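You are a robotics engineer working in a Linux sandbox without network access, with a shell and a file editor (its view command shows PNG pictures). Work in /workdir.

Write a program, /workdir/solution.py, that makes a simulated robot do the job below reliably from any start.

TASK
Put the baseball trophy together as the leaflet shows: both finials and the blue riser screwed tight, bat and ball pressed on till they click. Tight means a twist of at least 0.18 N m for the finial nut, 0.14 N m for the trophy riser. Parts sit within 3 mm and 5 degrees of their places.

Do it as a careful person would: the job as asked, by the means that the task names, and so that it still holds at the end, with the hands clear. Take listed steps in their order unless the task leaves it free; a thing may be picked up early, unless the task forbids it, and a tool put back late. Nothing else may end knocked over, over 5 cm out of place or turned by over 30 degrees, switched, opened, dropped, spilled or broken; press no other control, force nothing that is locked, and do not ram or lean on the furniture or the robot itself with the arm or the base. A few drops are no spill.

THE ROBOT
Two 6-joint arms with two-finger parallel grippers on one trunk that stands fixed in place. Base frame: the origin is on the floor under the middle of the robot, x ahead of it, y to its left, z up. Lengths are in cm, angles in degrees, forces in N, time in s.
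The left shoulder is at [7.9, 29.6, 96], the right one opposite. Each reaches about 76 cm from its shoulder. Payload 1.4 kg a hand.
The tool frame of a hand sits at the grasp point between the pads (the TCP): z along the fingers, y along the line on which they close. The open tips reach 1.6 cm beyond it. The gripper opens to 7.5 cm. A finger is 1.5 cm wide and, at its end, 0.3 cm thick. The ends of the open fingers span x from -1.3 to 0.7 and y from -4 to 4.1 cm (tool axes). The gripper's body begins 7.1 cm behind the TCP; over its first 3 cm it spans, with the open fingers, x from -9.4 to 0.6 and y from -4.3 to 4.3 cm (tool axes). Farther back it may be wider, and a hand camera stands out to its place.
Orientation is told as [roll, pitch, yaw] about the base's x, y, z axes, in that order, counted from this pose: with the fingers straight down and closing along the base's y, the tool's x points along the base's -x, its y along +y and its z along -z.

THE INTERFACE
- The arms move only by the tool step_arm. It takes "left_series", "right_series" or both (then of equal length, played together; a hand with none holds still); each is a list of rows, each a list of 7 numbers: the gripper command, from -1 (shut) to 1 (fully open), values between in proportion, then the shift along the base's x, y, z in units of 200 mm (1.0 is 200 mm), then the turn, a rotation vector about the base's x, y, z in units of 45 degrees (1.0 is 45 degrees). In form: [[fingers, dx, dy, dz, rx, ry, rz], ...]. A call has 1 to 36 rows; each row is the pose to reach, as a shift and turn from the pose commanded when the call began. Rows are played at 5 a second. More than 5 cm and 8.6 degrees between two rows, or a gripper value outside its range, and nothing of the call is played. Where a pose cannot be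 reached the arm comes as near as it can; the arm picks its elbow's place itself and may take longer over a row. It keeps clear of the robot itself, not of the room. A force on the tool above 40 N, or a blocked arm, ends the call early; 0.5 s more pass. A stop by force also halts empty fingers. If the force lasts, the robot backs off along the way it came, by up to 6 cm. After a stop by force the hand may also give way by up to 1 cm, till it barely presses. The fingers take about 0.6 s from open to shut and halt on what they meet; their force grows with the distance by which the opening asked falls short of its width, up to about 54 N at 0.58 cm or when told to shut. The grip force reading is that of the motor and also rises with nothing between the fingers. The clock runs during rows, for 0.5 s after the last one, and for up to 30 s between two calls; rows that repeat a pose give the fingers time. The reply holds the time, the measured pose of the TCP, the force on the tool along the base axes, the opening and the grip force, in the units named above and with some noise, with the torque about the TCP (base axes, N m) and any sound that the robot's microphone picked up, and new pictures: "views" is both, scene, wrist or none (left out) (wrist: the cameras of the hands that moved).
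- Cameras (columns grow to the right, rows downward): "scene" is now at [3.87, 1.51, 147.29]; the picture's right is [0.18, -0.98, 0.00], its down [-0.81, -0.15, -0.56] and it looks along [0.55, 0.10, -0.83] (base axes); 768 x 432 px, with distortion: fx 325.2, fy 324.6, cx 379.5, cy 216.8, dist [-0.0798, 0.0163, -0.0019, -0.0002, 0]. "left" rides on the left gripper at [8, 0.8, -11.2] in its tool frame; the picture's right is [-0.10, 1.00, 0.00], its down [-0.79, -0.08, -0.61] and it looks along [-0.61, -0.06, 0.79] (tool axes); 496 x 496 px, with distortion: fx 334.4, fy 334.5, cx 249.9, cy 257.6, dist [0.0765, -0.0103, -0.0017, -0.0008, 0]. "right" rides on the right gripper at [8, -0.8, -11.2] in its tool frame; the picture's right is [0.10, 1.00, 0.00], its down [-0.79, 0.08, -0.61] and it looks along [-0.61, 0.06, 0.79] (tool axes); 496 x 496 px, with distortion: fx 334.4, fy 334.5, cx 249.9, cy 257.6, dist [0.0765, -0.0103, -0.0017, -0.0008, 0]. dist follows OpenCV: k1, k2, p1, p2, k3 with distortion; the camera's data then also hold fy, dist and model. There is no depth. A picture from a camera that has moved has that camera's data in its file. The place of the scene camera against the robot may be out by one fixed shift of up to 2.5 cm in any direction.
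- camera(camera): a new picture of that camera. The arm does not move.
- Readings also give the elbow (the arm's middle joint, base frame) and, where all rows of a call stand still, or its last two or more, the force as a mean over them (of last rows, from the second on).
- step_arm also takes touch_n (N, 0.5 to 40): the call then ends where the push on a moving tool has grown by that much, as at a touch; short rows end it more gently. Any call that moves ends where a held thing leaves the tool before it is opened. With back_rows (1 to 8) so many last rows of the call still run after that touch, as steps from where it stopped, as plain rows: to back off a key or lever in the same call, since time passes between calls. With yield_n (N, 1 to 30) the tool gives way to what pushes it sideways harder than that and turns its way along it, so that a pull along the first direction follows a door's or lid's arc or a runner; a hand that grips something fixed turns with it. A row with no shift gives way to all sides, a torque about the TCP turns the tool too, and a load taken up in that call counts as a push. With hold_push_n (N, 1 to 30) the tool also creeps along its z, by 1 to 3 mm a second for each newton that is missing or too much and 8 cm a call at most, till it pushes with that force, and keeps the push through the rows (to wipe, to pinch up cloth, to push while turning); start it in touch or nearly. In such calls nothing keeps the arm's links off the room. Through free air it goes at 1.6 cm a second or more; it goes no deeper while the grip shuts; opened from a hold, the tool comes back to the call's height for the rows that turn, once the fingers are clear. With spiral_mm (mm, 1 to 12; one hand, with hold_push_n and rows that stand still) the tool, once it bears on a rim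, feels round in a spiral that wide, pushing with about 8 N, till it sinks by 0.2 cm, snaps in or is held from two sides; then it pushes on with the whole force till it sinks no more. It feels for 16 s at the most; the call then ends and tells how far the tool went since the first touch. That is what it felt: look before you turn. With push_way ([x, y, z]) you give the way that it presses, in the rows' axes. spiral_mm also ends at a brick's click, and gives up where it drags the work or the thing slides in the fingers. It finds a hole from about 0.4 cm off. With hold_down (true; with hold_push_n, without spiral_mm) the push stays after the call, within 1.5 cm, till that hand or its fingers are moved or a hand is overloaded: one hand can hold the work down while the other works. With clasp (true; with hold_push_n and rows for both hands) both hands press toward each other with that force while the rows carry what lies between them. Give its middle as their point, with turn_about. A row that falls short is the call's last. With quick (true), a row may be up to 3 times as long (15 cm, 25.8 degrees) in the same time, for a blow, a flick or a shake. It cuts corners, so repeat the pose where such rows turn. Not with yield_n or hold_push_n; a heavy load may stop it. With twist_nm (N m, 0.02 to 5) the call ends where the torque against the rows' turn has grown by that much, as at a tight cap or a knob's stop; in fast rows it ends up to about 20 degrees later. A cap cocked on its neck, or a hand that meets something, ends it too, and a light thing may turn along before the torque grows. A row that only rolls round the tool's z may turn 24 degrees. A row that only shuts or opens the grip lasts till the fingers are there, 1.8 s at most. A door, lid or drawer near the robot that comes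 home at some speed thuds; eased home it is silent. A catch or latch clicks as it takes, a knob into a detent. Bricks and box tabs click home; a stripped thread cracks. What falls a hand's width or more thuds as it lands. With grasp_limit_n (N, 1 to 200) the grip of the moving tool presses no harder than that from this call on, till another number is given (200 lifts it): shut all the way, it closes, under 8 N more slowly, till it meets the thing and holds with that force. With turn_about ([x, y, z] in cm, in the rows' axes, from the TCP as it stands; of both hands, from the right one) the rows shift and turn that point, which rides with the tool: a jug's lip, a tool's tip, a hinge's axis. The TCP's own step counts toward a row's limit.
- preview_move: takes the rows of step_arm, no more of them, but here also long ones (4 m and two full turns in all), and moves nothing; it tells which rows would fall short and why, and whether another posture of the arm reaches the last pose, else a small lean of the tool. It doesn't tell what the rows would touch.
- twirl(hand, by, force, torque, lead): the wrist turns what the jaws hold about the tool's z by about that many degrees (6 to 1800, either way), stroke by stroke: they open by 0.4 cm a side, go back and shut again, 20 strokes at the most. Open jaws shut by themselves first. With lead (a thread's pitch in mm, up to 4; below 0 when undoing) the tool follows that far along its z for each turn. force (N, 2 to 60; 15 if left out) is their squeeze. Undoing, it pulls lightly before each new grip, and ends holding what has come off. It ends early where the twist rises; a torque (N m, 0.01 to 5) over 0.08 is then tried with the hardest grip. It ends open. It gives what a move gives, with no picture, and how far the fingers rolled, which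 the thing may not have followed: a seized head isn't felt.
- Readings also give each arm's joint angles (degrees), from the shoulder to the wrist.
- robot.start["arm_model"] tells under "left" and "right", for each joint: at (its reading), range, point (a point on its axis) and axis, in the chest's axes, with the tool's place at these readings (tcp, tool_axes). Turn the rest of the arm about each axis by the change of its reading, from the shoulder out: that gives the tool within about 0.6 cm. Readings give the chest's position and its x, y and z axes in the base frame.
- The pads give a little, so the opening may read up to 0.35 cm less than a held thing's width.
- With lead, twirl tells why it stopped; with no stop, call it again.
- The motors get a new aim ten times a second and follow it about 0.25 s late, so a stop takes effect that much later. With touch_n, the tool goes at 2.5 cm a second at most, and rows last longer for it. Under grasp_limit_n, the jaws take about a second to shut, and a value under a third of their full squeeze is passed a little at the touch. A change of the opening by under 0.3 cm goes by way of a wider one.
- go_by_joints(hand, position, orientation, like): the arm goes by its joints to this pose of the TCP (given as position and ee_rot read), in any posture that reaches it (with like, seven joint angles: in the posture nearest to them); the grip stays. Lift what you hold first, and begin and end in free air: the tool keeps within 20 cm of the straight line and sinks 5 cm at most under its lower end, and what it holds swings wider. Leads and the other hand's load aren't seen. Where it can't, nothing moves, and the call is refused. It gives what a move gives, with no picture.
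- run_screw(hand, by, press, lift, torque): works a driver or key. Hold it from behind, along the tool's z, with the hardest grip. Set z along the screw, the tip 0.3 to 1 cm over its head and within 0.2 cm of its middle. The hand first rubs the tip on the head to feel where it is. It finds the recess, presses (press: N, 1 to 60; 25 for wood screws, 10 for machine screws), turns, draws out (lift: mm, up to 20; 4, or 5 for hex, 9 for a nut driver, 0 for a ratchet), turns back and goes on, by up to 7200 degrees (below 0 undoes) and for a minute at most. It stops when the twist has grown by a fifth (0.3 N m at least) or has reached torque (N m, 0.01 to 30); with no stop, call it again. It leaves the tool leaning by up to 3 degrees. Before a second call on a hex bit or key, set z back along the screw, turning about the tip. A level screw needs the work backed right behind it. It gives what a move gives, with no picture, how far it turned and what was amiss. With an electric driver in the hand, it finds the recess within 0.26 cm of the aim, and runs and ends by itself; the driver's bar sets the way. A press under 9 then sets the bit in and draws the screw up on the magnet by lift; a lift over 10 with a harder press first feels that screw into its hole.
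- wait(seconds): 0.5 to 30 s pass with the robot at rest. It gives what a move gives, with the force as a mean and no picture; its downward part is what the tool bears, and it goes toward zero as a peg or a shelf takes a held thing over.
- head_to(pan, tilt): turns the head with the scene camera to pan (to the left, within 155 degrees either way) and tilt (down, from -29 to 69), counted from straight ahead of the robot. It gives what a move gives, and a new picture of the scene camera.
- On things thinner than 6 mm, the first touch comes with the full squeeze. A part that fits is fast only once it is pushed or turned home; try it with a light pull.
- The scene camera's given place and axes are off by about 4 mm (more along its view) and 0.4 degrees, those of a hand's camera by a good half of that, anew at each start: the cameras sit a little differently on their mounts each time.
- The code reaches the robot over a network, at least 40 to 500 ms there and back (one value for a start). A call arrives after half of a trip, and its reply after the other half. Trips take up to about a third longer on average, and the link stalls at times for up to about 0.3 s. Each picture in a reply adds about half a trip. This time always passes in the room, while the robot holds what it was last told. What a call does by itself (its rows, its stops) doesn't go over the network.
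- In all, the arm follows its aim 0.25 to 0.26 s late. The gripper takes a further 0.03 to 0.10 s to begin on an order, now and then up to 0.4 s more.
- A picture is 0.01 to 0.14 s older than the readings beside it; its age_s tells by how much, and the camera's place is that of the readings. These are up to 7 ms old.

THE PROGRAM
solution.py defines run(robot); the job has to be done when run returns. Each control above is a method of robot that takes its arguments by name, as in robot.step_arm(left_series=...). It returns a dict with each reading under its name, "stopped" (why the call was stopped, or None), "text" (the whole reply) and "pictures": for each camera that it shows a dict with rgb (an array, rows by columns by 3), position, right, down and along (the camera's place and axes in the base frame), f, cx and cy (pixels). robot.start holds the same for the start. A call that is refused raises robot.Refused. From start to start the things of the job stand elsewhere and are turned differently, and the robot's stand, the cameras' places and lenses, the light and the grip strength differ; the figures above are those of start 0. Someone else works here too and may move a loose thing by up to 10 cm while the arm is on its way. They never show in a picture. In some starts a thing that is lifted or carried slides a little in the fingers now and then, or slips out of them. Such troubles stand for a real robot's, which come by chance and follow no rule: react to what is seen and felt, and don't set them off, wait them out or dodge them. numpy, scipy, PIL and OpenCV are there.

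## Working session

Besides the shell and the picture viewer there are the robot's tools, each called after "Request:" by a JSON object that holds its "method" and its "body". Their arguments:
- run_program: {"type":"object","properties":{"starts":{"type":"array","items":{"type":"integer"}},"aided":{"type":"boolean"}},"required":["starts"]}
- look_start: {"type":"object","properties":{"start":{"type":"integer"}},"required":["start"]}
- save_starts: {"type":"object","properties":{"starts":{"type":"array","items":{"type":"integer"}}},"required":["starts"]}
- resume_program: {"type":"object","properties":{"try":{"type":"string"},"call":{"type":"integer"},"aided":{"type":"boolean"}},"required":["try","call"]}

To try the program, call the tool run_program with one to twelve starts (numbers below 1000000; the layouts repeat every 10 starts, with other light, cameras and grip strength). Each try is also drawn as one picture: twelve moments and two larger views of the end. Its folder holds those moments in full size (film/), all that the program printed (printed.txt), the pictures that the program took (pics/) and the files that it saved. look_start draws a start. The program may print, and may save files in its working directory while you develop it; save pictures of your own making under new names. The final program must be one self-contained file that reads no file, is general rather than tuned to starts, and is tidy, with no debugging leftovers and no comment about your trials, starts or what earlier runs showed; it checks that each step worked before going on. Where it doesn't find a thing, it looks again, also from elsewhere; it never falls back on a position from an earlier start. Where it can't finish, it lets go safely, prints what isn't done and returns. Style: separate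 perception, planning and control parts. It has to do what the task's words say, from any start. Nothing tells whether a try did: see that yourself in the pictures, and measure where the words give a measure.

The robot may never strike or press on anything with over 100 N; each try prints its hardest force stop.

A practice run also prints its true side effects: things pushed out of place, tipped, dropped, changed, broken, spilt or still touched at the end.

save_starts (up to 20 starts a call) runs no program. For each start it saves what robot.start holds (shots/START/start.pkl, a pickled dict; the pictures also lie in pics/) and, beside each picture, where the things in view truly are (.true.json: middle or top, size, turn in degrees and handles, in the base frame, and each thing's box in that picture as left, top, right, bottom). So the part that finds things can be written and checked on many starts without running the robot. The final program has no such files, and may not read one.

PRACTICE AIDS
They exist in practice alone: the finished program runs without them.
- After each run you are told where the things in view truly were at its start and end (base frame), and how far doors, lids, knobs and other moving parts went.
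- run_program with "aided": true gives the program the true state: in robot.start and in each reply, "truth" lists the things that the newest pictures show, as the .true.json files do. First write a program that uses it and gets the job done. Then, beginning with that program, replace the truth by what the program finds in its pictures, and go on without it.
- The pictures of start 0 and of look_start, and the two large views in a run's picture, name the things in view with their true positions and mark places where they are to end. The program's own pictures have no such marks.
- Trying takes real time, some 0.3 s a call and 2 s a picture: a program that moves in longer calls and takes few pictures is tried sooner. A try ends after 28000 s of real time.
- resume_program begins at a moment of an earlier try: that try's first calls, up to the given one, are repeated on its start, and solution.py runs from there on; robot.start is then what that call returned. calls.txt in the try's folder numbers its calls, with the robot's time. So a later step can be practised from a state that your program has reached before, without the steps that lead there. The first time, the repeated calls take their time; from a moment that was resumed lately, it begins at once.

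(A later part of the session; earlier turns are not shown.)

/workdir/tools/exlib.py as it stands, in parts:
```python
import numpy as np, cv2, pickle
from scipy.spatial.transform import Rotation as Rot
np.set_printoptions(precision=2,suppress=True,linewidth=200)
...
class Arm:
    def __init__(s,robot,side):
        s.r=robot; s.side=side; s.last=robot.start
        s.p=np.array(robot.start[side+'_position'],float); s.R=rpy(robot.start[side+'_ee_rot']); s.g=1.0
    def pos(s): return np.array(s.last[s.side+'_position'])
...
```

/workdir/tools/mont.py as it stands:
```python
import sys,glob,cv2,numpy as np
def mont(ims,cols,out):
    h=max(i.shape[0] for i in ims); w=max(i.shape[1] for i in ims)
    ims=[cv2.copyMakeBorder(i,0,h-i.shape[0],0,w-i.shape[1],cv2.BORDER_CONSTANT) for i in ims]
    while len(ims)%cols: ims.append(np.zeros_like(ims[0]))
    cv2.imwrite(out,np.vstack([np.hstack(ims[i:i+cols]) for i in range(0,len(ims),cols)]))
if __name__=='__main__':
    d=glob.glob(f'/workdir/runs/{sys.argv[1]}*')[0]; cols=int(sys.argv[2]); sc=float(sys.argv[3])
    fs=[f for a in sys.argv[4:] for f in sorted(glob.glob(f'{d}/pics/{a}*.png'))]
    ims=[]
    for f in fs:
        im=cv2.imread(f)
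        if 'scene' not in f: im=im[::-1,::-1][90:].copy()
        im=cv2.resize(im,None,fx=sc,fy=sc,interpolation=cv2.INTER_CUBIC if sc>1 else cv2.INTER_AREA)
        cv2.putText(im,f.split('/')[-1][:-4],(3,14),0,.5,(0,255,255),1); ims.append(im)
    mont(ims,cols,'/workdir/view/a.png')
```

View /workdir/runs/008_start7/film.png

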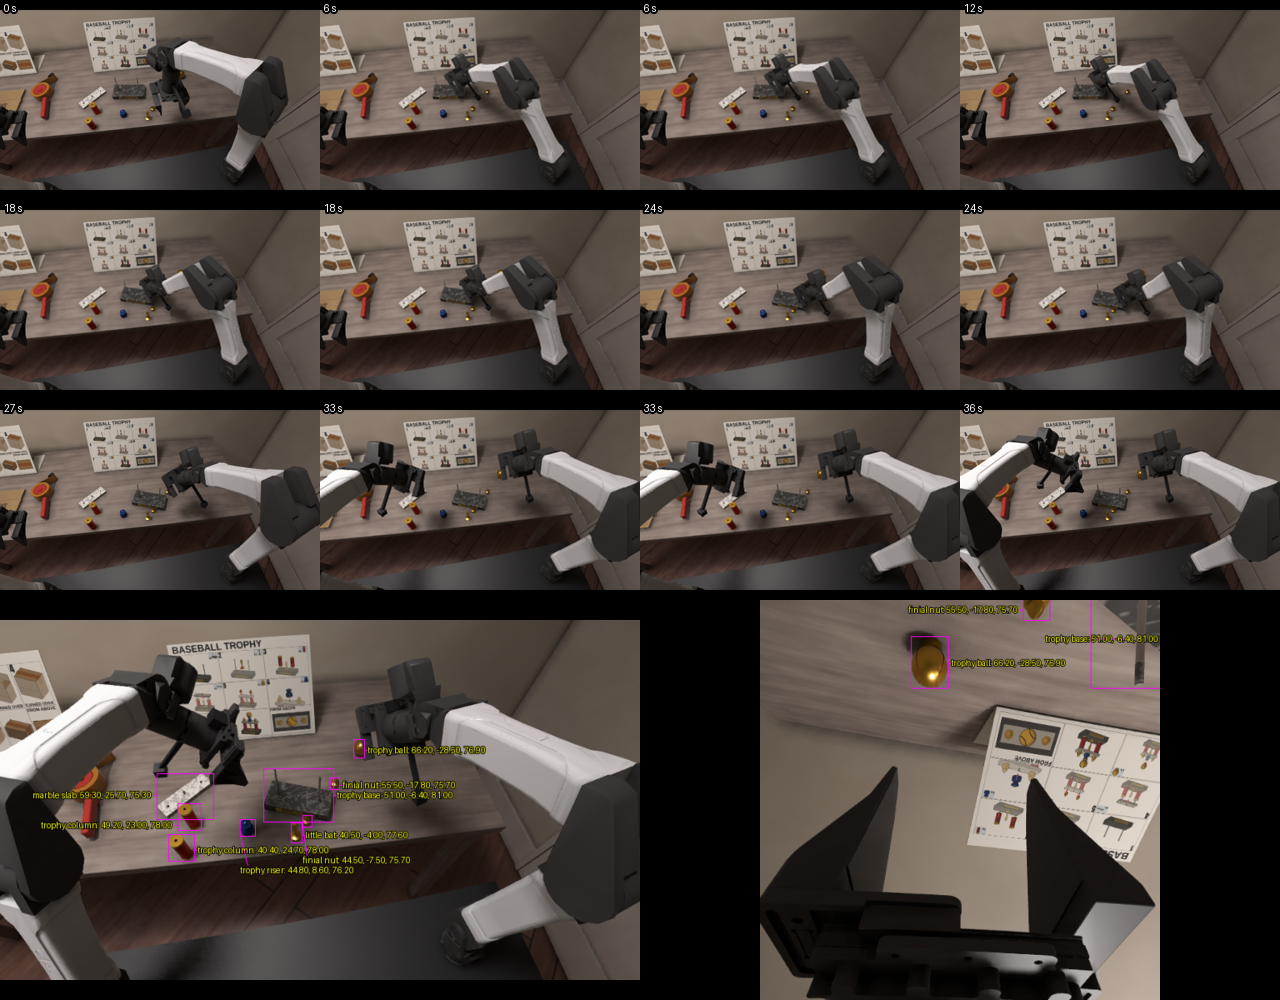

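```bash
mkdir -p /workdir/src; cd /workdir; cat > src/a_geometry.py <<'EOF'
"""Puts the baseball trophy together with two soft arms and three cameras.

Parts of this file: geometry, perception, planning, control, and the job itself.
Lengths are in cm, angles in degrees, forces in N; poses are 4 x 4 matrices.
"""
import itertools

import cv2
import numpy as np
from scipy import ndimage
from scipy.spatial.transform import Rotation

# ======================================================================================
# Geometry: poses, the arms' kinematics, the shapes of the parts and of the hands
# ======================================================================================

UP = np.array([0.0, 0.0, 1.0])
FINGERS_DOWN = np.diag([-1.0, 1.0, -1.0])
SIDES = {"left": 1, "right": -1}


def unit(v):
    v = np.asarray(v, float)
    return v / np.maximum(np.linalg.norm(v, axis=-1, keepdims=True), 1e-9)


def turn(vector):
    """The rotation matrix of a rotation vector in degrees."""
    return Rotation.from_rotvec(np.asarray(vector, float), degrees=True).as_matrix()


def turn_of(matrix):
    return Rotation.from_matrix(matrix[:3, :3]).as_rotvec(degrees=True)


def turn_between(a, b):
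    """The shortest rotation that takes direction a to direction b."""
    axis = np.cross(unit(a), unit(b))
    return turn(unit(axis) * angle_between(a, b))


def angle_between(a, b):
    return float(np.degrees(np.arccos(np.clip(unit(a) @ unit(b), -1, 1))))


def pose(position=(0, 0, 0), rotation=None):
    result = np.eye(4)
    result[:3, 3] = position
    if rotation is not None:
        result[:3, :3] = rotation
    return result


def inverse(p):
    return pose(-p[:3, :3].T @ p[:3, 3], p[:3, :3].T)


def apply(p, points):
    return np.asarray(points, float) @ p[:3, :3].T + p[:3, 3]


def shifted(p, shift):
    return pose(p[:3, 3] + shift, p[:3, :3])


def nudged(p, step):
    """The pose shifted by step[:3] and turned about its own origin by step[3:]."""
    return pose(p[:3, 3] + step[:3], turn(step[3:]) @ p[:3, :3])


def difference(a, b):
    """The step that nudges pose b into pose a."""
    return np.r_[a[:3, 3] - b[:3, 3], turn_of(a[:3, :3] @ b[:3, :3].T)]


def flat_pose(position, yaw):
    return pose(position, turn(UP * yaw))


def heading(v):
    return float(np.degrees(np.arctan2(v[1], v[0])))


def direction(yaw):
    return np.array([np.cos(np.radians(yaw)), np.sin(np.radians(yaw)), 0.0])


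def wrapped(angle, period=360.0):
    return (angle + period / 2) % period - period / 2


def hand_rotation(yaw, lean):
    """Fingers down, leaning forward by lean, with the camera looking toward yaw."""
    return turn(UP * yaw) @ turn([0, -lean, 0]) @ FINGERS_DOWN


class Kinematics:
    """One arm: yaw, shoulder, elbow, wrist pitch, wrist yaw, roll."""

    UPPER, FORE, FORE_RISE, WRIST, HAND, HAND_OFFSET, SHOULDER = 26.4, 24.5, 6.0, 7.4, 16.63, 4.4, 2.0
    LOW = np.array([-148.0, -88, 2, -88, 2, -118])
    HIGH = np.array([173.0, 118, 175, 88, 178, 118])
    STRETCHED = 14.0

    def __init__(self, side):
        self.sign = SIDES[side]
        self.root = np.array([6.0, 30.0 * self.sign, 96.0])

    def links(self, q):
        """Elbow, wrist pitch point, wrist yaw point and the tool's pose."""
        yaw, shoulder, elbow, pitch, side, roll = np.radians(q)
        out = np.array([np.cos(yaw), -self.sign * np.sin(yaw), 0])
        across = np.array([-out[1], out[0], 0])

        def along(angle):
            return out * np.sin(angle) + UP * np.cos(angle)

        fore, hand = shoulder + elbow, shoulder + elbow + pitch
        at_elbow = self.root + self.SHOULDER * out + self.UPPER * along(shoulder)
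        at_pitch = at_elbow + self.FORE * along(fore) + self.FORE_RISE * along(fore - np.pi / 2)
        at_yaw = at_pitch + self.WRIST * along(hand)
        z = along(hand) * np.sin(side) - across * self.sign * np.cos(side)
        x0 = along(hand + np.pi / 2)
        x = x0 * np.cos(roll) - self.sign * np.cross(z, x0) * np.sin(roll)
        tool = pose(at_yaw + self.HAND * z + self.HAND_OFFSET * x, np.array([x, np.cross(z, x), z]).T)
        return at_elbow, at_pitch, at_yaw, tool

    def forward(self, q):
        return self.links(q)[3]

    def joints(self, tool):
        """Joint angles for a pose of the tool, or None where it is too far."""
        x, z = tool[:3, 0], tool[:3, 2]
        at_yaw = tool[:3, 3] - self.HAND * z - self.HAND_OFFSET * x - self.root
        yaw = np.arctan2(at_yaw[1], at_yaw[0])
        out = np.array([np.cos(yaw), np.sin(yaw), 0])
        across = np.array([-out[1], out[0], 0])
        hand = np.arctan2(z @ out, z[2]) % (2 * np.pi)
        reach = at_yaw @ out - self.SHOULDER - self.WRIST * np.sin(hand)
        rise = at_yaw[2] - self.WRIST * np.cos(hand)
        fore = np.hypot(self.FORE, self.FORE_RISE)
        cosine = (reach ** 2 + rise ** 2 - self.UPPER ** 2 - fore ** 2) / (2 * self.UPPER * fore)
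        if abs(cosine) > 1:
            return None
        bend = np.arccos(cosine)
        shoulder = np.arctan2(reach, rise) - np.arctan2(fore * np.sin(bend), self.UPPER + fore * cosine)
        elbow = bend + np.arctan2(self.FORE_RISE, self.FORE)
        x0 = out * np.cos(hand) - UP * np.sin(hand)
        roll = np.arctan2(x0 @ np.cross(x, z), x0 @ x)
        side = np.pi / 2 + self.sign * np.arcsin(np.clip(z @ across, -1, 1))
        return np.degrees([-self.sign * yaw, shoulder, elbow, hand - shoulder - elbow, side, -self.sign * roll])

    def margin(self, tool):
        """Degrees left to the nearest end of a joint; below zero the pose can't be reached."""
        q = self.joints(tool)
        if q is None:
            return -90.0
        return float(min((q - self.LOW).min(), (self.HIGH - q).min(), (q[2] - self.STRETCHED) / 2.5))

    def jacobian(self, q):
        """cm and degrees of the tool for a degree of each joint."""
        here = self.forward(q)
        return np.array([difference(self.forward(q + step), here) for step in np.eye(6) * 0.01]).T * 100

    def bearing(self, point):
        return heading(np.asarray(point) - self.root)

    def distance(self, point):
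        return float(np.linalg.norm((np.asarray(point) - self.root)[:2]))


def edge_set(points, tangents, outward, material, outline, weight):
    """Samples on edges. outline tells that what lies outward is background."""
    n = len(points)
    return dict(point=points, tangent=np.broadcast_to(tangents, (n, 3)), outward=np.broadcast_to(outward, (n, 3)),
                material=np.full(n, material), outline=np.broadcast_to(outline, n), weight=np.full(n, float(weight)))


def joined(sets):
    return {key: np.concatenate([s[key] for s in sets]) for key in sets[0]}


def chosen(samples, keep):
    return {key: value[keep] for key, value in samples.items()}


GOLD, RED, BLUE, WHITE, DARK, STEEL, HOLE = range(7)


class Lathe:
    """A turned solid. Its profile lists (radius, height, material of the band above)."""

    def __init__(self, profile, at=(0, 0), faceted=False, trust=1.0):
        self.r, self.z = (np.array([p[i] for p in profile], float) for i in (0, 1))
        self.material = [p[2] for p in profile]
        self.at = np.array([at[0], at[1], 0.0])
        self.faceted, self.trust = faceted, trust
        self.normals = unit(np.c_[np.diff(self.z), -np.diff(self.r)])

    def edges(self, eye, spacing):
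        eye = eye - self.at
        rho, azimuth = max(np.hypot(eye[0], eye[1]), 1e-6), np.arctan2(eye[1], eye[0])
        sets = []
        for i, (nr, nz) in enumerate(self.normals):
            if abs(nr) < 0.2:
                continue
            cosine = (nr * self.r[i] + nz * (self.z[i] - eye[2])) / (nr * rho)
            if abs(cosine) >= 1:
                continue
            dr, dz = self.r[i + 1] - self.r[i], self.z[i + 1] - self.z[i]
            count = max(1, int(np.hypot(dr, dz) / spacing))
            share = (np.arange(count)[:, None] + 0.5) / count
            for angle in azimuth + np.arccos(cosine) * np.array([1, -1]):
                out = np.array([np.cos(angle), np.sin(angle), 0])
                points = self.at + (self.r[i] + dr * share) * out + (self.z[i] + dz * share) * UP
                sets.append(edge_set(points, dr * out + dz * UP, nr * out + nz * UP, self.material[i], True,
                                     self.trust * (0.3 if self.faceted and i == 1 else 1)))
        for i in range(1, len(self.normals)):
            (r0, z0), (r1, z1) = below, above = self.normals[i - 1], self.normals[i]
            count = max(8, int(2 * np.pi * self.r[i] / spacing))
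            angles = azimuth + (np.arange(count) + 0.5) * 2 * np.pi / count
            out = np.c_[np.cos(angles), np.sin(angles), np.zeros(count)]
            radial, rise = out @ eye - self.r[i], eye[2] - self.z[i]
            faces_below, faces_above = r0 * radial + z0 * rise > 0, r1 * radial + z1 * rise > 0
            convex = r0 * z1 - z0 * r1 > 0
            outline = (faces_below != faces_above) & convex
            crease = faces_below & faces_above & (self.material[i - 1] != self.material[i])
            keep = outline | crease
            if keep.any():
                out, mean = out[keep], below + above
                material = self.material[i] if faces_above[keep].mean() > 0.5 else self.material[i - 1]
                sets.append(edge_set(self.at + self.r[i] * out + self.z[i] * UP, np.cross(UP, out),
                                     mean[0] * out + mean[1] * UP, material, outline[keep],
                                     self.trust * (0.3 if self.faceted and i <= 2 else 1)))
        return sets

    def hides(self, eye, points):
        ray, eye = points - eye, eye - self.at
        flat = np.maximum((ray[:, :2] ** 2).sum(1), 1e-9)
        nearest = -(ray[:, :2] @ eye[:2]) / flat
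        gap = self.r.max() ** 2 - ((eye[:2] + nearest[:, None] * ray[:, :2]) ** 2).sum(1)
        half = np.sqrt(np.maximum(gap, 0) / flat)
        rise = np.where(abs(ray[:, 2]) < 1e-9, 1e-9, ray[:, 2])
        ends = np.sort([(self.z[0] - eye[2]) / rise, (self.z[-1] - eye[2]) / rise], axis=0)
        first = np.maximum(np.maximum(nearest - half, ends[0]), 0)
        last = np.minimum(np.minimum(nearest + half, ends[1]), 1)
        share = first[:, None] + (last - first)[:, None] * (np.arange(14) + 0.5) / 14
        inside = eye + share[..., None] * ray[:, None]
        radius = np.interp(inside[..., 2], self.z + np.arange(len(self.z)) * 1e-6, self.r)
        deep = np.hypot(inside[..., 0], inside[..., 1]) < radius - 0.03
        return (gap > 0) & (last - first > 0.004) & deep.any(1)

    def pieces(self):
        """Convex pieces as point sets, with their materials."""
        angles = np.arange(16) * np.pi / 8
        ring = np.c_[np.cos(angles), np.sin(angles), np.zeros(16)]
        return [(np.vstack([self.at + self.r[k] * ring + self.z[k] * UP for k in (i, i + 1)]), self.material[i])
                for i in range(len(self.normals)) if self.z[i + 1] > self.z[i]]

    def clearance(self, points):
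        local = points - self.at
        radius = np.hypot(local[:, 0], local[:, 1]) - self.r.max()
        height = np.maximum(self.z[0] - local[:, 2], local[:, 2] - self.z[-1])
        return np.hypot(np.maximum(radius, 0), np.maximum(height, 0)) + np.minimum(np.maximum(radius, height), 0)


class Block:
    """A box that stands on its frame's origin, with round holes in its top."""

    def __init__(self, size, material, holes=()):
        self.half = np.array(size, float) / 2
        self.middle = UP * self.half[2]
        self.material, self.holes = material, holes

    def edges(self, eye, spacing):
        sets, axes, local = [], np.eye(3), eye - self.middle
        for along, a, b in ((0, 1, 2), (1, 0, 2), (2, 0, 1)):
            count = max(2, int(2 * self.half[along] / spacing))
            run = ((np.arange(count)[:, None] + 0.5) / count * 2 - 1) * (self.half[along] - 0.1) * axes[along]
            for sa, sb in itertools.product((1, -1), repeat=2):
                facing = int(sa * local[a] > self.half[a]) + int(sb * local[b] > self.half[b])
                if facing:
                    corner = self.middle + sa * self.half[a] * axes[a] + sb * self.half[b] * axes[b]
                    sets.append(edge_set(corner + run, axes[along], sa * axes[a] + sb * axes[b], self.material,
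                                         facing == 1, 1.0 if facing == 1 else 0.3))
        angles = np.arange(12) * np.pi / 6
        out = np.c_[np.cos(angles), np.sin(angles), np.zeros(12)]
        for x, radius in self.holes if local[2] > self.half[2] else ():
            sets.append(edge_set([x, 0, 2 * self.half[2]] + radius * out, np.cross(UP, out), out, HOLE, False, 1.0))
        return sets

    def hides(self, eye, points):
        ray = points - eye
        ray = np.where(abs(ray) < 1e-9, 1e-9, ray)
        ends = np.sort([(self.middle + s * (self.half - 0.03) - eye) / ray for s in (1, -1)], axis=0)
        return np.maximum(ends[0].max(1), 0) < np.minimum(ends[1].min(1), 1)

    def pieces(self):
        return [(self.middle + self.half * np.array(list(itertools.product((1, -1), repeat=3))), self.material)]

    def clearance(self, points):
        beyond = abs(points - self.middle) - self.half
        return np.linalg.norm(np.maximum(beyond, 0), axis=1) + np.minimum(beyond.max(1), 0)


def turned(material, *profile, **options):
    """A Lathe of one material, shut at both ends."""
    points = [(0, profile[0][1]), *profile, (0, profile[-1][1])]
    return Lathe([(r, z, material) for r, z in points], **options)


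BASE_HEIGHT, ROD_X, ROD_TOP, ROD_RADIUS, PEG_HEIGHT = 3.0, 5.8, 13.9, 0.3, 0.8
COLUMN_HEIGHT, SLAB_HEIGHT, STUD_TOP, RISER_HEIGHT = 8.0, 1.4, 2.6, 3.6
BALL_RADIUS, BALL_MIDDLE = 2.4, 3.35

SHAPES = {
    "base": [Block((18, 8.5, BASE_HEIGHT), DARK),
             turned(STEEL, (0.3, BASE_HEIGHT), (0.3, BASE_HEIGHT + PEG_HEIGHT), trust=0.5),
             *[turned(STEEL, (ROD_RADIUS, BASE_HEIGHT), (ROD_RADIUS, ROD_TOP), at=(x, 0)) for x in (ROD_X, -ROD_X)]],
    "bat": [turned(GOLD, (1.4, 0), (1.4, 0.9), (0.55, 1.2), (0.55, 1.45), (0.35, 1.6), (0.37, 3.2), (0.62, 5.3),
                   (0.65, 6.8), (0.4, 7.2))],
    "column": [Lathe([(0, 0, GOLD), (1.7, 0, GOLD), (1.7, 0.5, GOLD), (1.6, 0.5, RED), (1.6, 7.5, GOLD),
                      (1.7, 7.5, GOLD), (1.7, 8, GOLD), (0.38, 8, HOLE), (0, 8, HOLE)])],
    "slab": [Block((16, 5.2, SLAB_HEIGHT), WHITE, holes=((ROD_X, 0.4), (-ROD_X, 0.4))),
             turned(STEEL, (0.3, SLAB_HEIGHT), (0.3, STUD_TOP), trust=0.5)],
    "finial": [turned(GOLD, (1.28, 0), (1.28, 1.3), (0.55, 1.8), (0.8, 2.3), (0.6, 2.9), (0.1, 3.5), faceted=True)],
    "riser": [turned(BLUE, (1.77, 0), (1.77, 1.4), (1.05, 2.1), (1.05, 2.9), (1.5, 3.4), (1.5, RISER_HEIGHT),
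                     faceted=True),
              turned(STEEL, (0.3, RISER_HEIGHT), (0.3, RISER_HEIGHT + PEG_HEIGHT), trust=0.5)],
    "ball": [turned(GOLD, (1.2, 0), (1.2, 1.2), *[(BALL_RADIUS * np.cos(a), BALL_MIDDLE + BALL_RADIUS * np.sin(a))
                                                  for a in np.radians(np.arange(-54, 90, 9))])],
}

FINGER = np.array([[0.5, 0, 1.6], [-1.1, 0, 1.7], [-2.5, 0, 0], [-5.8, 0, -4.3], [-5.8, 0, -7.1], [0.7, 0, -7.1],
                   [0.5, 0.3, 1.6], [-1.1, 0.3, 1.7], [0.7, 0.95, -1.0], [0.7, 2.5, -5.4], [0.7, 2.5, -7.1],
                   [-5.8, 2.5, -5.4], [-5.8, 2.5, -7.1]])
PALM = np.array(list(itertools.product((0.7, -9.4), (-4.4, 4.4), (-6.3, -10.5))))


def finger_corners(opening):
    return [(FINGER + [0, opening / 2, 0]) * [1, s, 1] for s in (1, -1)]
EOF
cat > src/b_perception.py <<'EOF'


# ======================================================================================
# Perception: pictures, and fitting the shapes of the parts to their edges
# ======================================================================================

def ramp(value, low, high):
    return np.clip((value - low) / (high - low), 0, 1)


def sample(image, pixels):
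    """Bilinear samples of an image at pixels (rows of an array, columns, x and y)."""
    pixels = pixels.astype(np.float32)
    return cv2.remap(image, pixels[..., 0], pixels[..., 1], cv2.INTER_LINEAR, borderMode=cv2.BORDER_REPLICATE)


class View:
    """A picture with its camera. tool and opening are those of the hand that carries it."""

    def __init__(self, picture, tool=None, opening=None):
        axes = np.array([picture["right"], picture["down"], picture["along"]], float).T
        self.pose = pose(picture["position"], Rotation.from_matrix(axes).as_matrix())
        self.focal = np.array([picture["f"], picture.get("fy", picture["f"])])
        self.centre = np.array([picture["cx"], picture["cy"]])
        self.distortion = np.array(picture.get("dist", np.zeros(5)), float)
        self.rgb = np.asarray(picture["rgb"], np.float32)
        self.size = np.array(self.rgb.shape[1::-1])
        self.mount = None if tool is None else inverse(tool) @ self.pose
        self.opening = opening
        self.hand = self._hand_mask()
        self.likeness = self._likeness()

    def tool(self):
        return self.pose @ inverse(self.mount)

    def project(self, points):
        local = (points - self.pose[:3, 3]) @ self.pose[:3, :3]
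        flat = np.clip(local[..., :2] / np.maximum(local[..., 2:], 0.2), -1.6, 1.6)
        x, y = flat[..., 0], flat[..., 1]
        k1, k2, p1, p2, k3 = self.distortion
        r2 = np.minimum(x * x + y * y, 2.4)
        gain = 1 + r2 * (k1 + r2 * (k2 + r2 * k3))
        bent = np.stack([x * gain + 2 * p1 * x * y + p2 * (r2 + 2 * x * x),
                         y * gain + p1 * (r2 + 2 * y * y) + 2 * p2 * x * y], -1)
        return bent * self.focal + self.centre

    def rays(self, pixels):
        matrix = np.array([[self.focal[0], 0, self.centre[0]], [0, self.focal[1], self.centre[1]], [0, 0, 1]])
        flat = cv2.undistortPoints(np.asarray(pixels, float).reshape(-1, 1, 2), matrix, self.distortion)[:, 0]
        return unit(np.c_[flat, np.ones(len(flat))] @ self.pose[:3, :3].T)

    def on_plane(self, pixels, height):
        rays = self.rays(pixels)
        return self.pose[:3, 3] + rays * ((height - self.pose[2, 3]) / np.minimum(rays[:, 2:], -1e-3))

    def shows(self, pixels, border=3):
        return ((pixels > border) & (pixels < self.size - 1 - border)).all(-1)

    def fill(self, mask, points, value=1):
        hull = cv2.convexHull(np.round(self.project(points) * 8).astype(np.int32))
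        cv2.fillConvexPoly(mask, hull, value, shift=3)

    def _hand_mask(self):
        """The pixels that the camera's own hand covers."""
        mask = np.zeros(self.rgb.shape[:2], np.uint8)
        if self.mount is not None:
            for corners in (*finger_corners(self.opening), PALM):
                self.fill(mask, apply(self.tool(), corners))
        return mask

    def _likeness(self):
        """For each material, an image that is high where the picture looks like it."""
        soft = cv2.GaussianBlur(self.rgb, (0, 0), 0.7)
        log = np.log(soft + 6)
        warm, yellow = log[..., 0] - log[..., 1], log[..., 1] - log[..., 2]
        light = np.log(soft.mean(2) + 6)
        plain = (abs(warm - 0.1) < 0.2) & (abs(yellow - 0.1) < 0.25) & (light > np.log(50)) & (self.hand == 0)
        if plain.sum() > 2000:
            warm, yellow = warm - np.median(warm[plain]), yellow - np.median(yellow[plain])
        self.warm, self.yellow, self.light = warm, yellow, light
        kernel = cv2.getStructuringElement(cv2.MORPH_ELLIPSE, (5, 5))
        return {GOLD: ramp(yellow, 0.2, 0.7) * ramp(yellow - warm, -0.1, 0.25),
                RED: ramp(warm - np.maximum(yellow, 0), 0.3, 0.8),
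                BLUE: ramp(-warm - yellow, 0.45, 1.0),
                WHITE: 2.0 * cv2.morphologyEx(light, cv2.MORPH_CLOSE, kernel) - 2 * abs(yellow),
                DARK: -1.6 * cv2.morphologyEx(light, cv2.MORPH_OPEN, kernel) - 2 * abs(warm + yellow + 0.2)}


class Body:
    """A part with its pose. Its origin is the middle of its underside."""

    def __init__(self, kind, where):
        self.kind, self.pose, self.solids = kind, where, SHAPES[kind]

    @property
    def position(self):
        return self.pose[:3, 3]

    def edges(self, eye, spacing):
        local = apply(inverse(self.pose), eye)
        samples = joined([s for solid in self.solids for s in solid.edges(local, spacing)])
        samples["point"] = apply(self.pose, samples["point"])
        for key in ("tangent", "outward"):
            samples[key] = unit(samples[key]) @ self.pose[:3, :3].T
        return samples

    def hides(self, eye, points):
        back = inverse(self.pose)
        return np.any([solid.hides(apply(back, eye), apply(back, points)) for solid in self.solids], axis=0)

    def pieces(self):
        return [(apply(self.pose, points), material) for solid in self.solids for points, material in solid.pieces()]

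    def clearance(self, points):
        local = apply(inverse(self.pose), points)
        return np.min([solid.clearance(local) for solid in self.solids], axis=0)


class Hull:
    """A convex piece of a hand that may hide parts from a camera."""

    def __init__(self, corners):
        self.planes = ConvexHull(corners).equations

    def hides(self, eye, points):
        slope = (points - eye) @ self.planes[:, :3].T
        share = -(self.planes[:, :3] @ eye + self.planes[:, 3]) / np.where(abs(slope) < 1e-9, 1e-9, slope)
        first = np.where(slope < 0, share, 0).max(1)
        last = np.where(slope > 0, share, 1).min(1)
        return np.maximum(first, 0) < np.minimum(last, 0.995)


def hand_hulls(tool, opening):
    return [Hull(apply(tool, corners)) for corners in (*finger_corners(opening), PALM)]


def seen_edges(view, body, screens, pixel_spacing=3.5):
    """The samples of a body's edges that the view shows, with their pixels and normals."""
    eye = view.pose[:3, 3]
    spacing = pixel_spacing * max(np.linalg.norm(body.position + body.pose[:3, 2] * 2 - eye), 8) / view.focal[0]
    samples = body.edges(eye, spacing)
    point = samples["point"]
    pixel = view.project(point)
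    samples = chosen(dict(samples, pixel=pixel), view.shows(pixel) & ((point - eye) @ view.pose[:3, 2] > 2))
    probe = samples["point"] + 0.04 * samples["outward"] + 0.05 * unit(eye - samples["point"])
    hidden = np.zeros(len(probe), bool)
    for screen in screens:
        hidden |= screen.hides(eye, probe)
    samples = chosen(samples, ~hidden)
    point, pixel = samples["point"], samples["pixel"]
    along = unit(view.project(point + 0.01 * samples["tangent"]) - pixel)
    normal = np.c_[along[:, 1], -along[:, 0]]
    outward = ((view.project(point + 0.01 * samples["outward"]) - pixel) * normal).sum(1)
    samples["normal"] = normal * np.where(outward < 0, -1, 1)[:, None]
    return samples


def edge_candidates(view, samples, reach, keep=4):
    """Offsets along the normals where the picture has an edge, and how well each suits its sample."""
    offsets = np.arange(-reach - 3, reach + 3.01, 0.5)
    normal, pixel = samples["normal"], samples["pixel"]
    line = pixel[:, None] + offsets[:, None] * normal[:, None]
    along = np.c_[-normal[:, 1], normal[:, 0]][:, None]
    colours = sum(sample(view.rgb, line + k * along) for k in (-1.2, 0, 1.2)) / 3
    slope = np.linalg.norm(ndimage.gaussian_filter1d(colours, 1.3, axis=1, order=1, mode="nearest"), axis=2) * 2
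    level = ndimage.uniform_filter1d(colours.mean(2), 7, axis=1)
    suit = ramp(slope / (level + 25), 0.02, 0.17)
    for material, image in view.likeness.items():
        rows = (samples["material"] == material) & samples["outline"]
        if rows.any():
            likeness = sample(image, line[rows])
            drop = np.roll(likeness, 4, axis=1) - np.roll(likeness, -4, axis=1)
            suit[rows] *= 0.12 + 0.88 * ramp(drop, 0, 0.5)
    before, after = np.roll(slope, 1, axis=1), np.roll(slope, -1, axis=1)
    suit *= (slope >= before) & (slope > after) & (abs(offsets) <= reach)
    fine = offsets + 0.25 * (before - after) / np.minimum(before - 2 * slope + after, -1e-6)
    best = np.argsort(-suit * np.exp(-0.5 * (offsets / reach) ** 2), axis=1)[:, :keep]
    return np.take_along_axis(np.clip(fine, -reach - 1, reach + 1), best, 1), np.take_along_axis(suit, best, 1)


class Unknown:
    """Poses that move together in a fit, with how far they may lie from where they began."""

    def __init__(self, members, spread, axes=None, origin=None):
        self.members = members
        self.frame = pose(members[0].pose[:3, 3] if origin is None else origin)
        self.begin = self.frame.copy()
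        both = np.kron(np.eye(2), np.eye(3) if axes is None else axes)
        self.stiffness = both @ np.diag(1 / np.asarray(spread, float) ** 2) @ both.T

    def move(self, step):
        frame = nudged(self.frame, step)
        for member in self.members:
            member.pose = frame @ inverse(self.frame) @ member.pose
        self.frame = frame


def fit(views, bodies, unknowns, reaches=(12, 7, 4, 2.5, 2), screens=()):
    """Moves the unknowns (cameras and bodies) till the bodies' edges lie on those of the pictures.

    Returns, for each view and body, the share of edge samples that the picture bears out and their number.
    """
    support = {}
    for reach in reaches:
        hulls = [hull for view in views if view.mount is not None for hull in hand_hulls(view.tool(), view.opening)]
        rows, candidates, suits, weights, spans = [], [], [], [], []
        for view, body in itertools.product(views, bodies):
            samples = seen_edges(view, body, [*bodies, *hulls, *screens])
            count = len(samples["pixel"])
            support[view, body] = (0.0, count)
            if count < 4:
                continue
            point = samples["point"]
            pull = np.stack([((view.project(point + 0.01 * axis) - samples["pixel"]) * samples["normal"]).sum(1)
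                             for axis in np.eye(3)], 1) * 100
            row = np.zeros((count, 6 * len(unknowns)))
            for k, unknown in enumerate(unknowns):
                sign = (body in unknown.members) - (view in unknown.members)
                row[:, 6 * k:6 * k + 6] = sign * np.c_[pull, np.radians(np.cross(point - unknown.frame[:3, 3], pull))]
            offsets, suit = edge_candidates(view, samples, reach)
            spans.append((view, body, sum(map(len, rows)), count))
            rows.append(row), candidates.append(offsets), suits.append(suit), weights.append(samples["weight"])
        if not rows:
            break
        rows, candidates, suits, weights = map(np.concatenate, (rows, candidates, suits, weights))
        stiffness = block_diag(*[unknown.stiffness for unknown in unknowns])
        strayed = np.concatenate([difference(unknown.frame, unknown.begin) for unknown in unknowns])
        step = np.zeros(rows.shape[1])
        for width in np.geomspace(reach * 0.6, max(reach * 0.25, 0.6), 6):
            miss = candidates - (rows @ step)[:, None]
            match = suits * np.exp(-0.5 * (miss / width) ** 2)
            share = match / (match.sum(1, keepdims=True) + 0.25)
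            weight = weights * share.sum(1) / (width + 0.6) ** 2
            target = (share * candidates).sum(1) / np.maximum(share.sum(1), 1e-9)
            step = np.linalg.solve(rows.T @ (rows * weight[:, None]) + stiffness,
                                   rows.T @ (weight * target) - stiffness @ strayed)
        for k, unknown in enumerate(unknowns):
            unknown.move(step[6 * k:6 * k + 6])
        borne = ramp((suits * (abs(candidates - (rows @ step)[:, None]) < 1.3)).max(1), 0.05, 0.4)
        for view, body, first, count in spans:
            part = slice(first, first + count)
            support[view, body] = (float(np.average(borne[part], weights=weights[part])), count)
    return support


def outline_shifts(view, bodies, screens, reach, count=3):
    """The likeliest shifts, in pixels, that lay the bodies' outlines on the picture's."""
    samples = joined([seen_edges(view, body, screens, 5.0) for body in bodies])
    steps = np.arange(-reach, reach + 0.1, 2.0)
    shifts = np.stack(np.meshgrid(steps, steps), -1).reshape(-1, 2)
    score = np.zeros(len(shifts))
    for material, image in view.likeness.items():
        rows = (samples["material"] == material) & samples["outline"]
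        if rows.any():
            image = cv2.GaussianBlur(image, (0, 0), 1.5)
            pixels, normal = samples["pixel"][rows][:, None] + shifts, samples["normal"][rows][:, None]
            drop = sample(image, pixels - 3 * normal) - sample(image, pixels + 3 * normal)
            free = sample(view.hand, pixels) == 0
            score += (np.clip(drop, -0.1, 0.6) * free).sum(0)
    score = score.reshape(len(steps), -1)
    peaks = np.flatnonzero(score == ndimage.maximum_filter(score, 5))
    return shifts[peaks[np.argsort(-score.flat[peaks])[:count]]]
EOF
sed -i 's/^from scipy.spatial.transform import Rotation/from scipy.linalg import block_diag\nfrom scipy.spatial import ConvexHull\nfrom scipy.spatial.transform import Rotation/' src/a_geometry.py
cat > tools/dev.py <<'EOF'
import glob,json,sys,pickle,time
sys.path.insert(0,'/workdir/tools')
from mont import mont
for _f in sorted(glob.glob('/workdir/src/[a-e]_*.py')): exec(compile(open(_f).read(),_f,'exec'))
np.set_printoptions(precision=2,suppress=True,linewidth=200)
MOUNT={s:pose([8,.8*g,-11.2],Rotation.from_matrix(np.array([[-.097*g,.995,0],[-.787,-.077*g,-.612],[-.609,-.06*g,.791]]).T).as_matrix()) for s,g in SIDES.items()}
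KIND={'trophy base':'base','trophy column':'column','marble slab':'slab','little bat':'bat','finial nut':'finial','trophy riser':'riser','trophy ball':'ball'}
def load(path,opening=7.5):
    p=json.load(open(path[:-4]+'.json')); p['rgb']=cv2.imread(path)[...,::-1].copy()
    if 'scene' in path: return View(p)
    v=View(p); return View(p,v.pose@inverse(MOUNT['left' if 'left' in path.split('/')[-1] else 'right']),opening)
def pic(run,name,opening=7.5): return load(glob.glob(f'/workdir/runs/{run}*/pics/{name}*.png')[0],opening)
def true_bodies(start):
    seen={}
    for s in (start%10,start%10+10):
        for c in ['scene','left','right']:
            for th in json.load(open(f'/workdir/shots/{s}/pics/000_{c}.true.json'))['things']:
                if th['name'] in KIND: seen[(th['name'],tuple(th['centre']))]=th
    return [Body(KIND[t['name']],flat_pose([*t['centre'][:2],74],t['yaw'])) for k,t in sorted(seen.items())]
def overlay(view,bodies,sc=2,box=None,gamma=.7,screens=(),dots=True):
    im=(255*(view.rgb[...,::-1]/255)**gamma).astype(np.uint8)
    hulls=hand_hulls(view.tool(),view.opening) if view.mount is not None else []
    S=[seen_edges(view,b,[*bodies,*hulls,*screens]) for b in bodies]
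    if box=='auto':
        P=np.vstack([s['pixel'] for s in S]); lo=np.maximum(P.min(0)-8,0).astype(int); hi=(P.max(0)+8).astype(int); box=(*lo,*(hi-lo))
    x0,y0,w,h=box or (0,0,*view.size)
    im=cv2.resize(im[y0:y0+h,x0:x0+w],None,fx=sc,fy=sc,interpolation=cv2.INTER_CUBIC)
    for s in S:
        for p,o in zip(s['pixel'],s['outline']):
            q=((p-[x0,y0]+.5)*sc-.5).round().astype(int)
            if sc>=2: cv2.circle(im,tuple(q),1,(0,255,0) if o else (255,255,0),-1)
            elif 0<=q[1]<im.shape[0] and 0<=q[0]<im.shape[1]: im[q[1],q[0]]=(0,255,0)
    return im if view.mount is None else im[::-1,::-1].copy()
def aim(view,bodies,reach=50,others=(),**kw):
    best=None; p0=view.pose.copy()
    mid=np.mean([b.position for b in bodies],0)+UP*2
    for s in outline_shifts(view,bodies,[*bodies,*others],reach):
        view.pose=p0.copy()
        u=Unknown([view],[1.5,1.5,1.5,4,4,4],origin=view.tool()[:3,3])
        px=view.project(mid); r=view.rays([px,px+s])
        view.pose=pose(p0[:3,3],turn_between(r[1],r[0])@p0[:3,:3]); u.frame=view.pose@inverse(p0)@u.frame
        sup=fit([view],bodies,[u],screens=others,**kw)
        sc=sum(a*b for a,b in sup.values())/max(1,sum(b for a,b in sup.values()))
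        if best is None or sc>best[0]: best=(sc,view.pose.copy(),s)
    view.pose=best[1]
    return best[0],difference(view.tool(),p0@inverse(view.mount)),best[2]
EOF
cat > /tmp/t1.py <<'EOF'
exec(open('/workdir/tools/dev.py').read())
B=true_bodies(3); print([(i,b.kind) for i,b in enumerate(B)])
g=lambda k,i=0:[b for b in B if b.kind==k][i]
ims=[]
for name,b in [('007',g('riser')),('015',g('riser')),('015',g('finial')),('019',g('finial')),('019',g('bat')),('023',g('ball')),('027',g('column')),('047',g('column',1)),('039',g('slab')),('034',g('base')),('051',g('base'))]:
    v=pic('005',name); t=time.time()
    print(name,b.kind,aim(v,[b],70),time.time()-t)
    o=overlay(v,[b],4,'auto'); 
    if max(o.shape)>640: o=overlay(v,[b],max(2,640*4/max(o.shape)),'auto')
    ims.append(o)
mont(ims[:8],4,'/workdir/view/a.png'); mont(ims[8:],3,'/workdir/view/b.png')
EOF
python3 /tmp/t1.py
```

```text
[(0, 'finial'), (1, 'finial'), (2, 'bat'), (3, 'slab'), (4, 'ball'), (5, 'base'), (6, 'column'), (7, 'column'), (8, 'riser')]
007 riser (0.839232369219103, array([-0.69, -0.49, -0.27, -3.22, -0.93, -0.06]), array([ 2., 14.])) 0.2721824645996094
015 riser (0.8891388187685293, array([-0.58, -0.61, -0.08, -2.46, -1.81,  0.32]), array([12., 24.])) 0.1735994815826416
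015 finial (0.8573331645241491, array([-0.35, -0.02, -0.26, -4.71,  1.51,  0.02]), array([-8., -2.])) 0.10580158233642578
019 finial (0.6519429367922601, array([-0.16,  0.19, -1.  , -4.48,  4.02, -0.06]), array([ 4., 30.])) 0.10507416725158691
019 bat (0.8186620870828628, array([-0.39,  0.1 , -0.27, -2.8 ,  1.72, -0.02]), array([ 2., 14.])) 0.25505566596984863
023 ball (0.8035720178344543, array([-0.52,  0.22, -0.37, -3.32, -0.9 ,  0.01]), array([-2., 12.])) 0.20827293395996094
027 column (0.7855435018004342, array([-0.11, -0.67, -0.11, -2.87, -0.78,  0.01]), array([ 8., 14.])) 0.23292088508605957
047 column (0.8754782905147688, array([ 0.03, -0.12,  0.63, -0.19, -1.1 ,  0.02]), array([  0., -14.])) 0.34690070152282715
039 slab (0.8910281110170523, array([-0.18,  0.29,  0.7 , -0.13, -1.55, -1.53]), array([ -6., -12.])) 0.2641177177429199
034 base (0.7748836691616152, array([-0.33, -0.31, -0.34, -2.19, -0.85,  3.37]), array([ 0., 10.])) 0.35853147506713867
051 base (0.7352783808795115, array([-0.06, -0.44,  0.53, -0.64, -1.23, -0.99]), array([  4., -12.])) 0.2597639560699463
```

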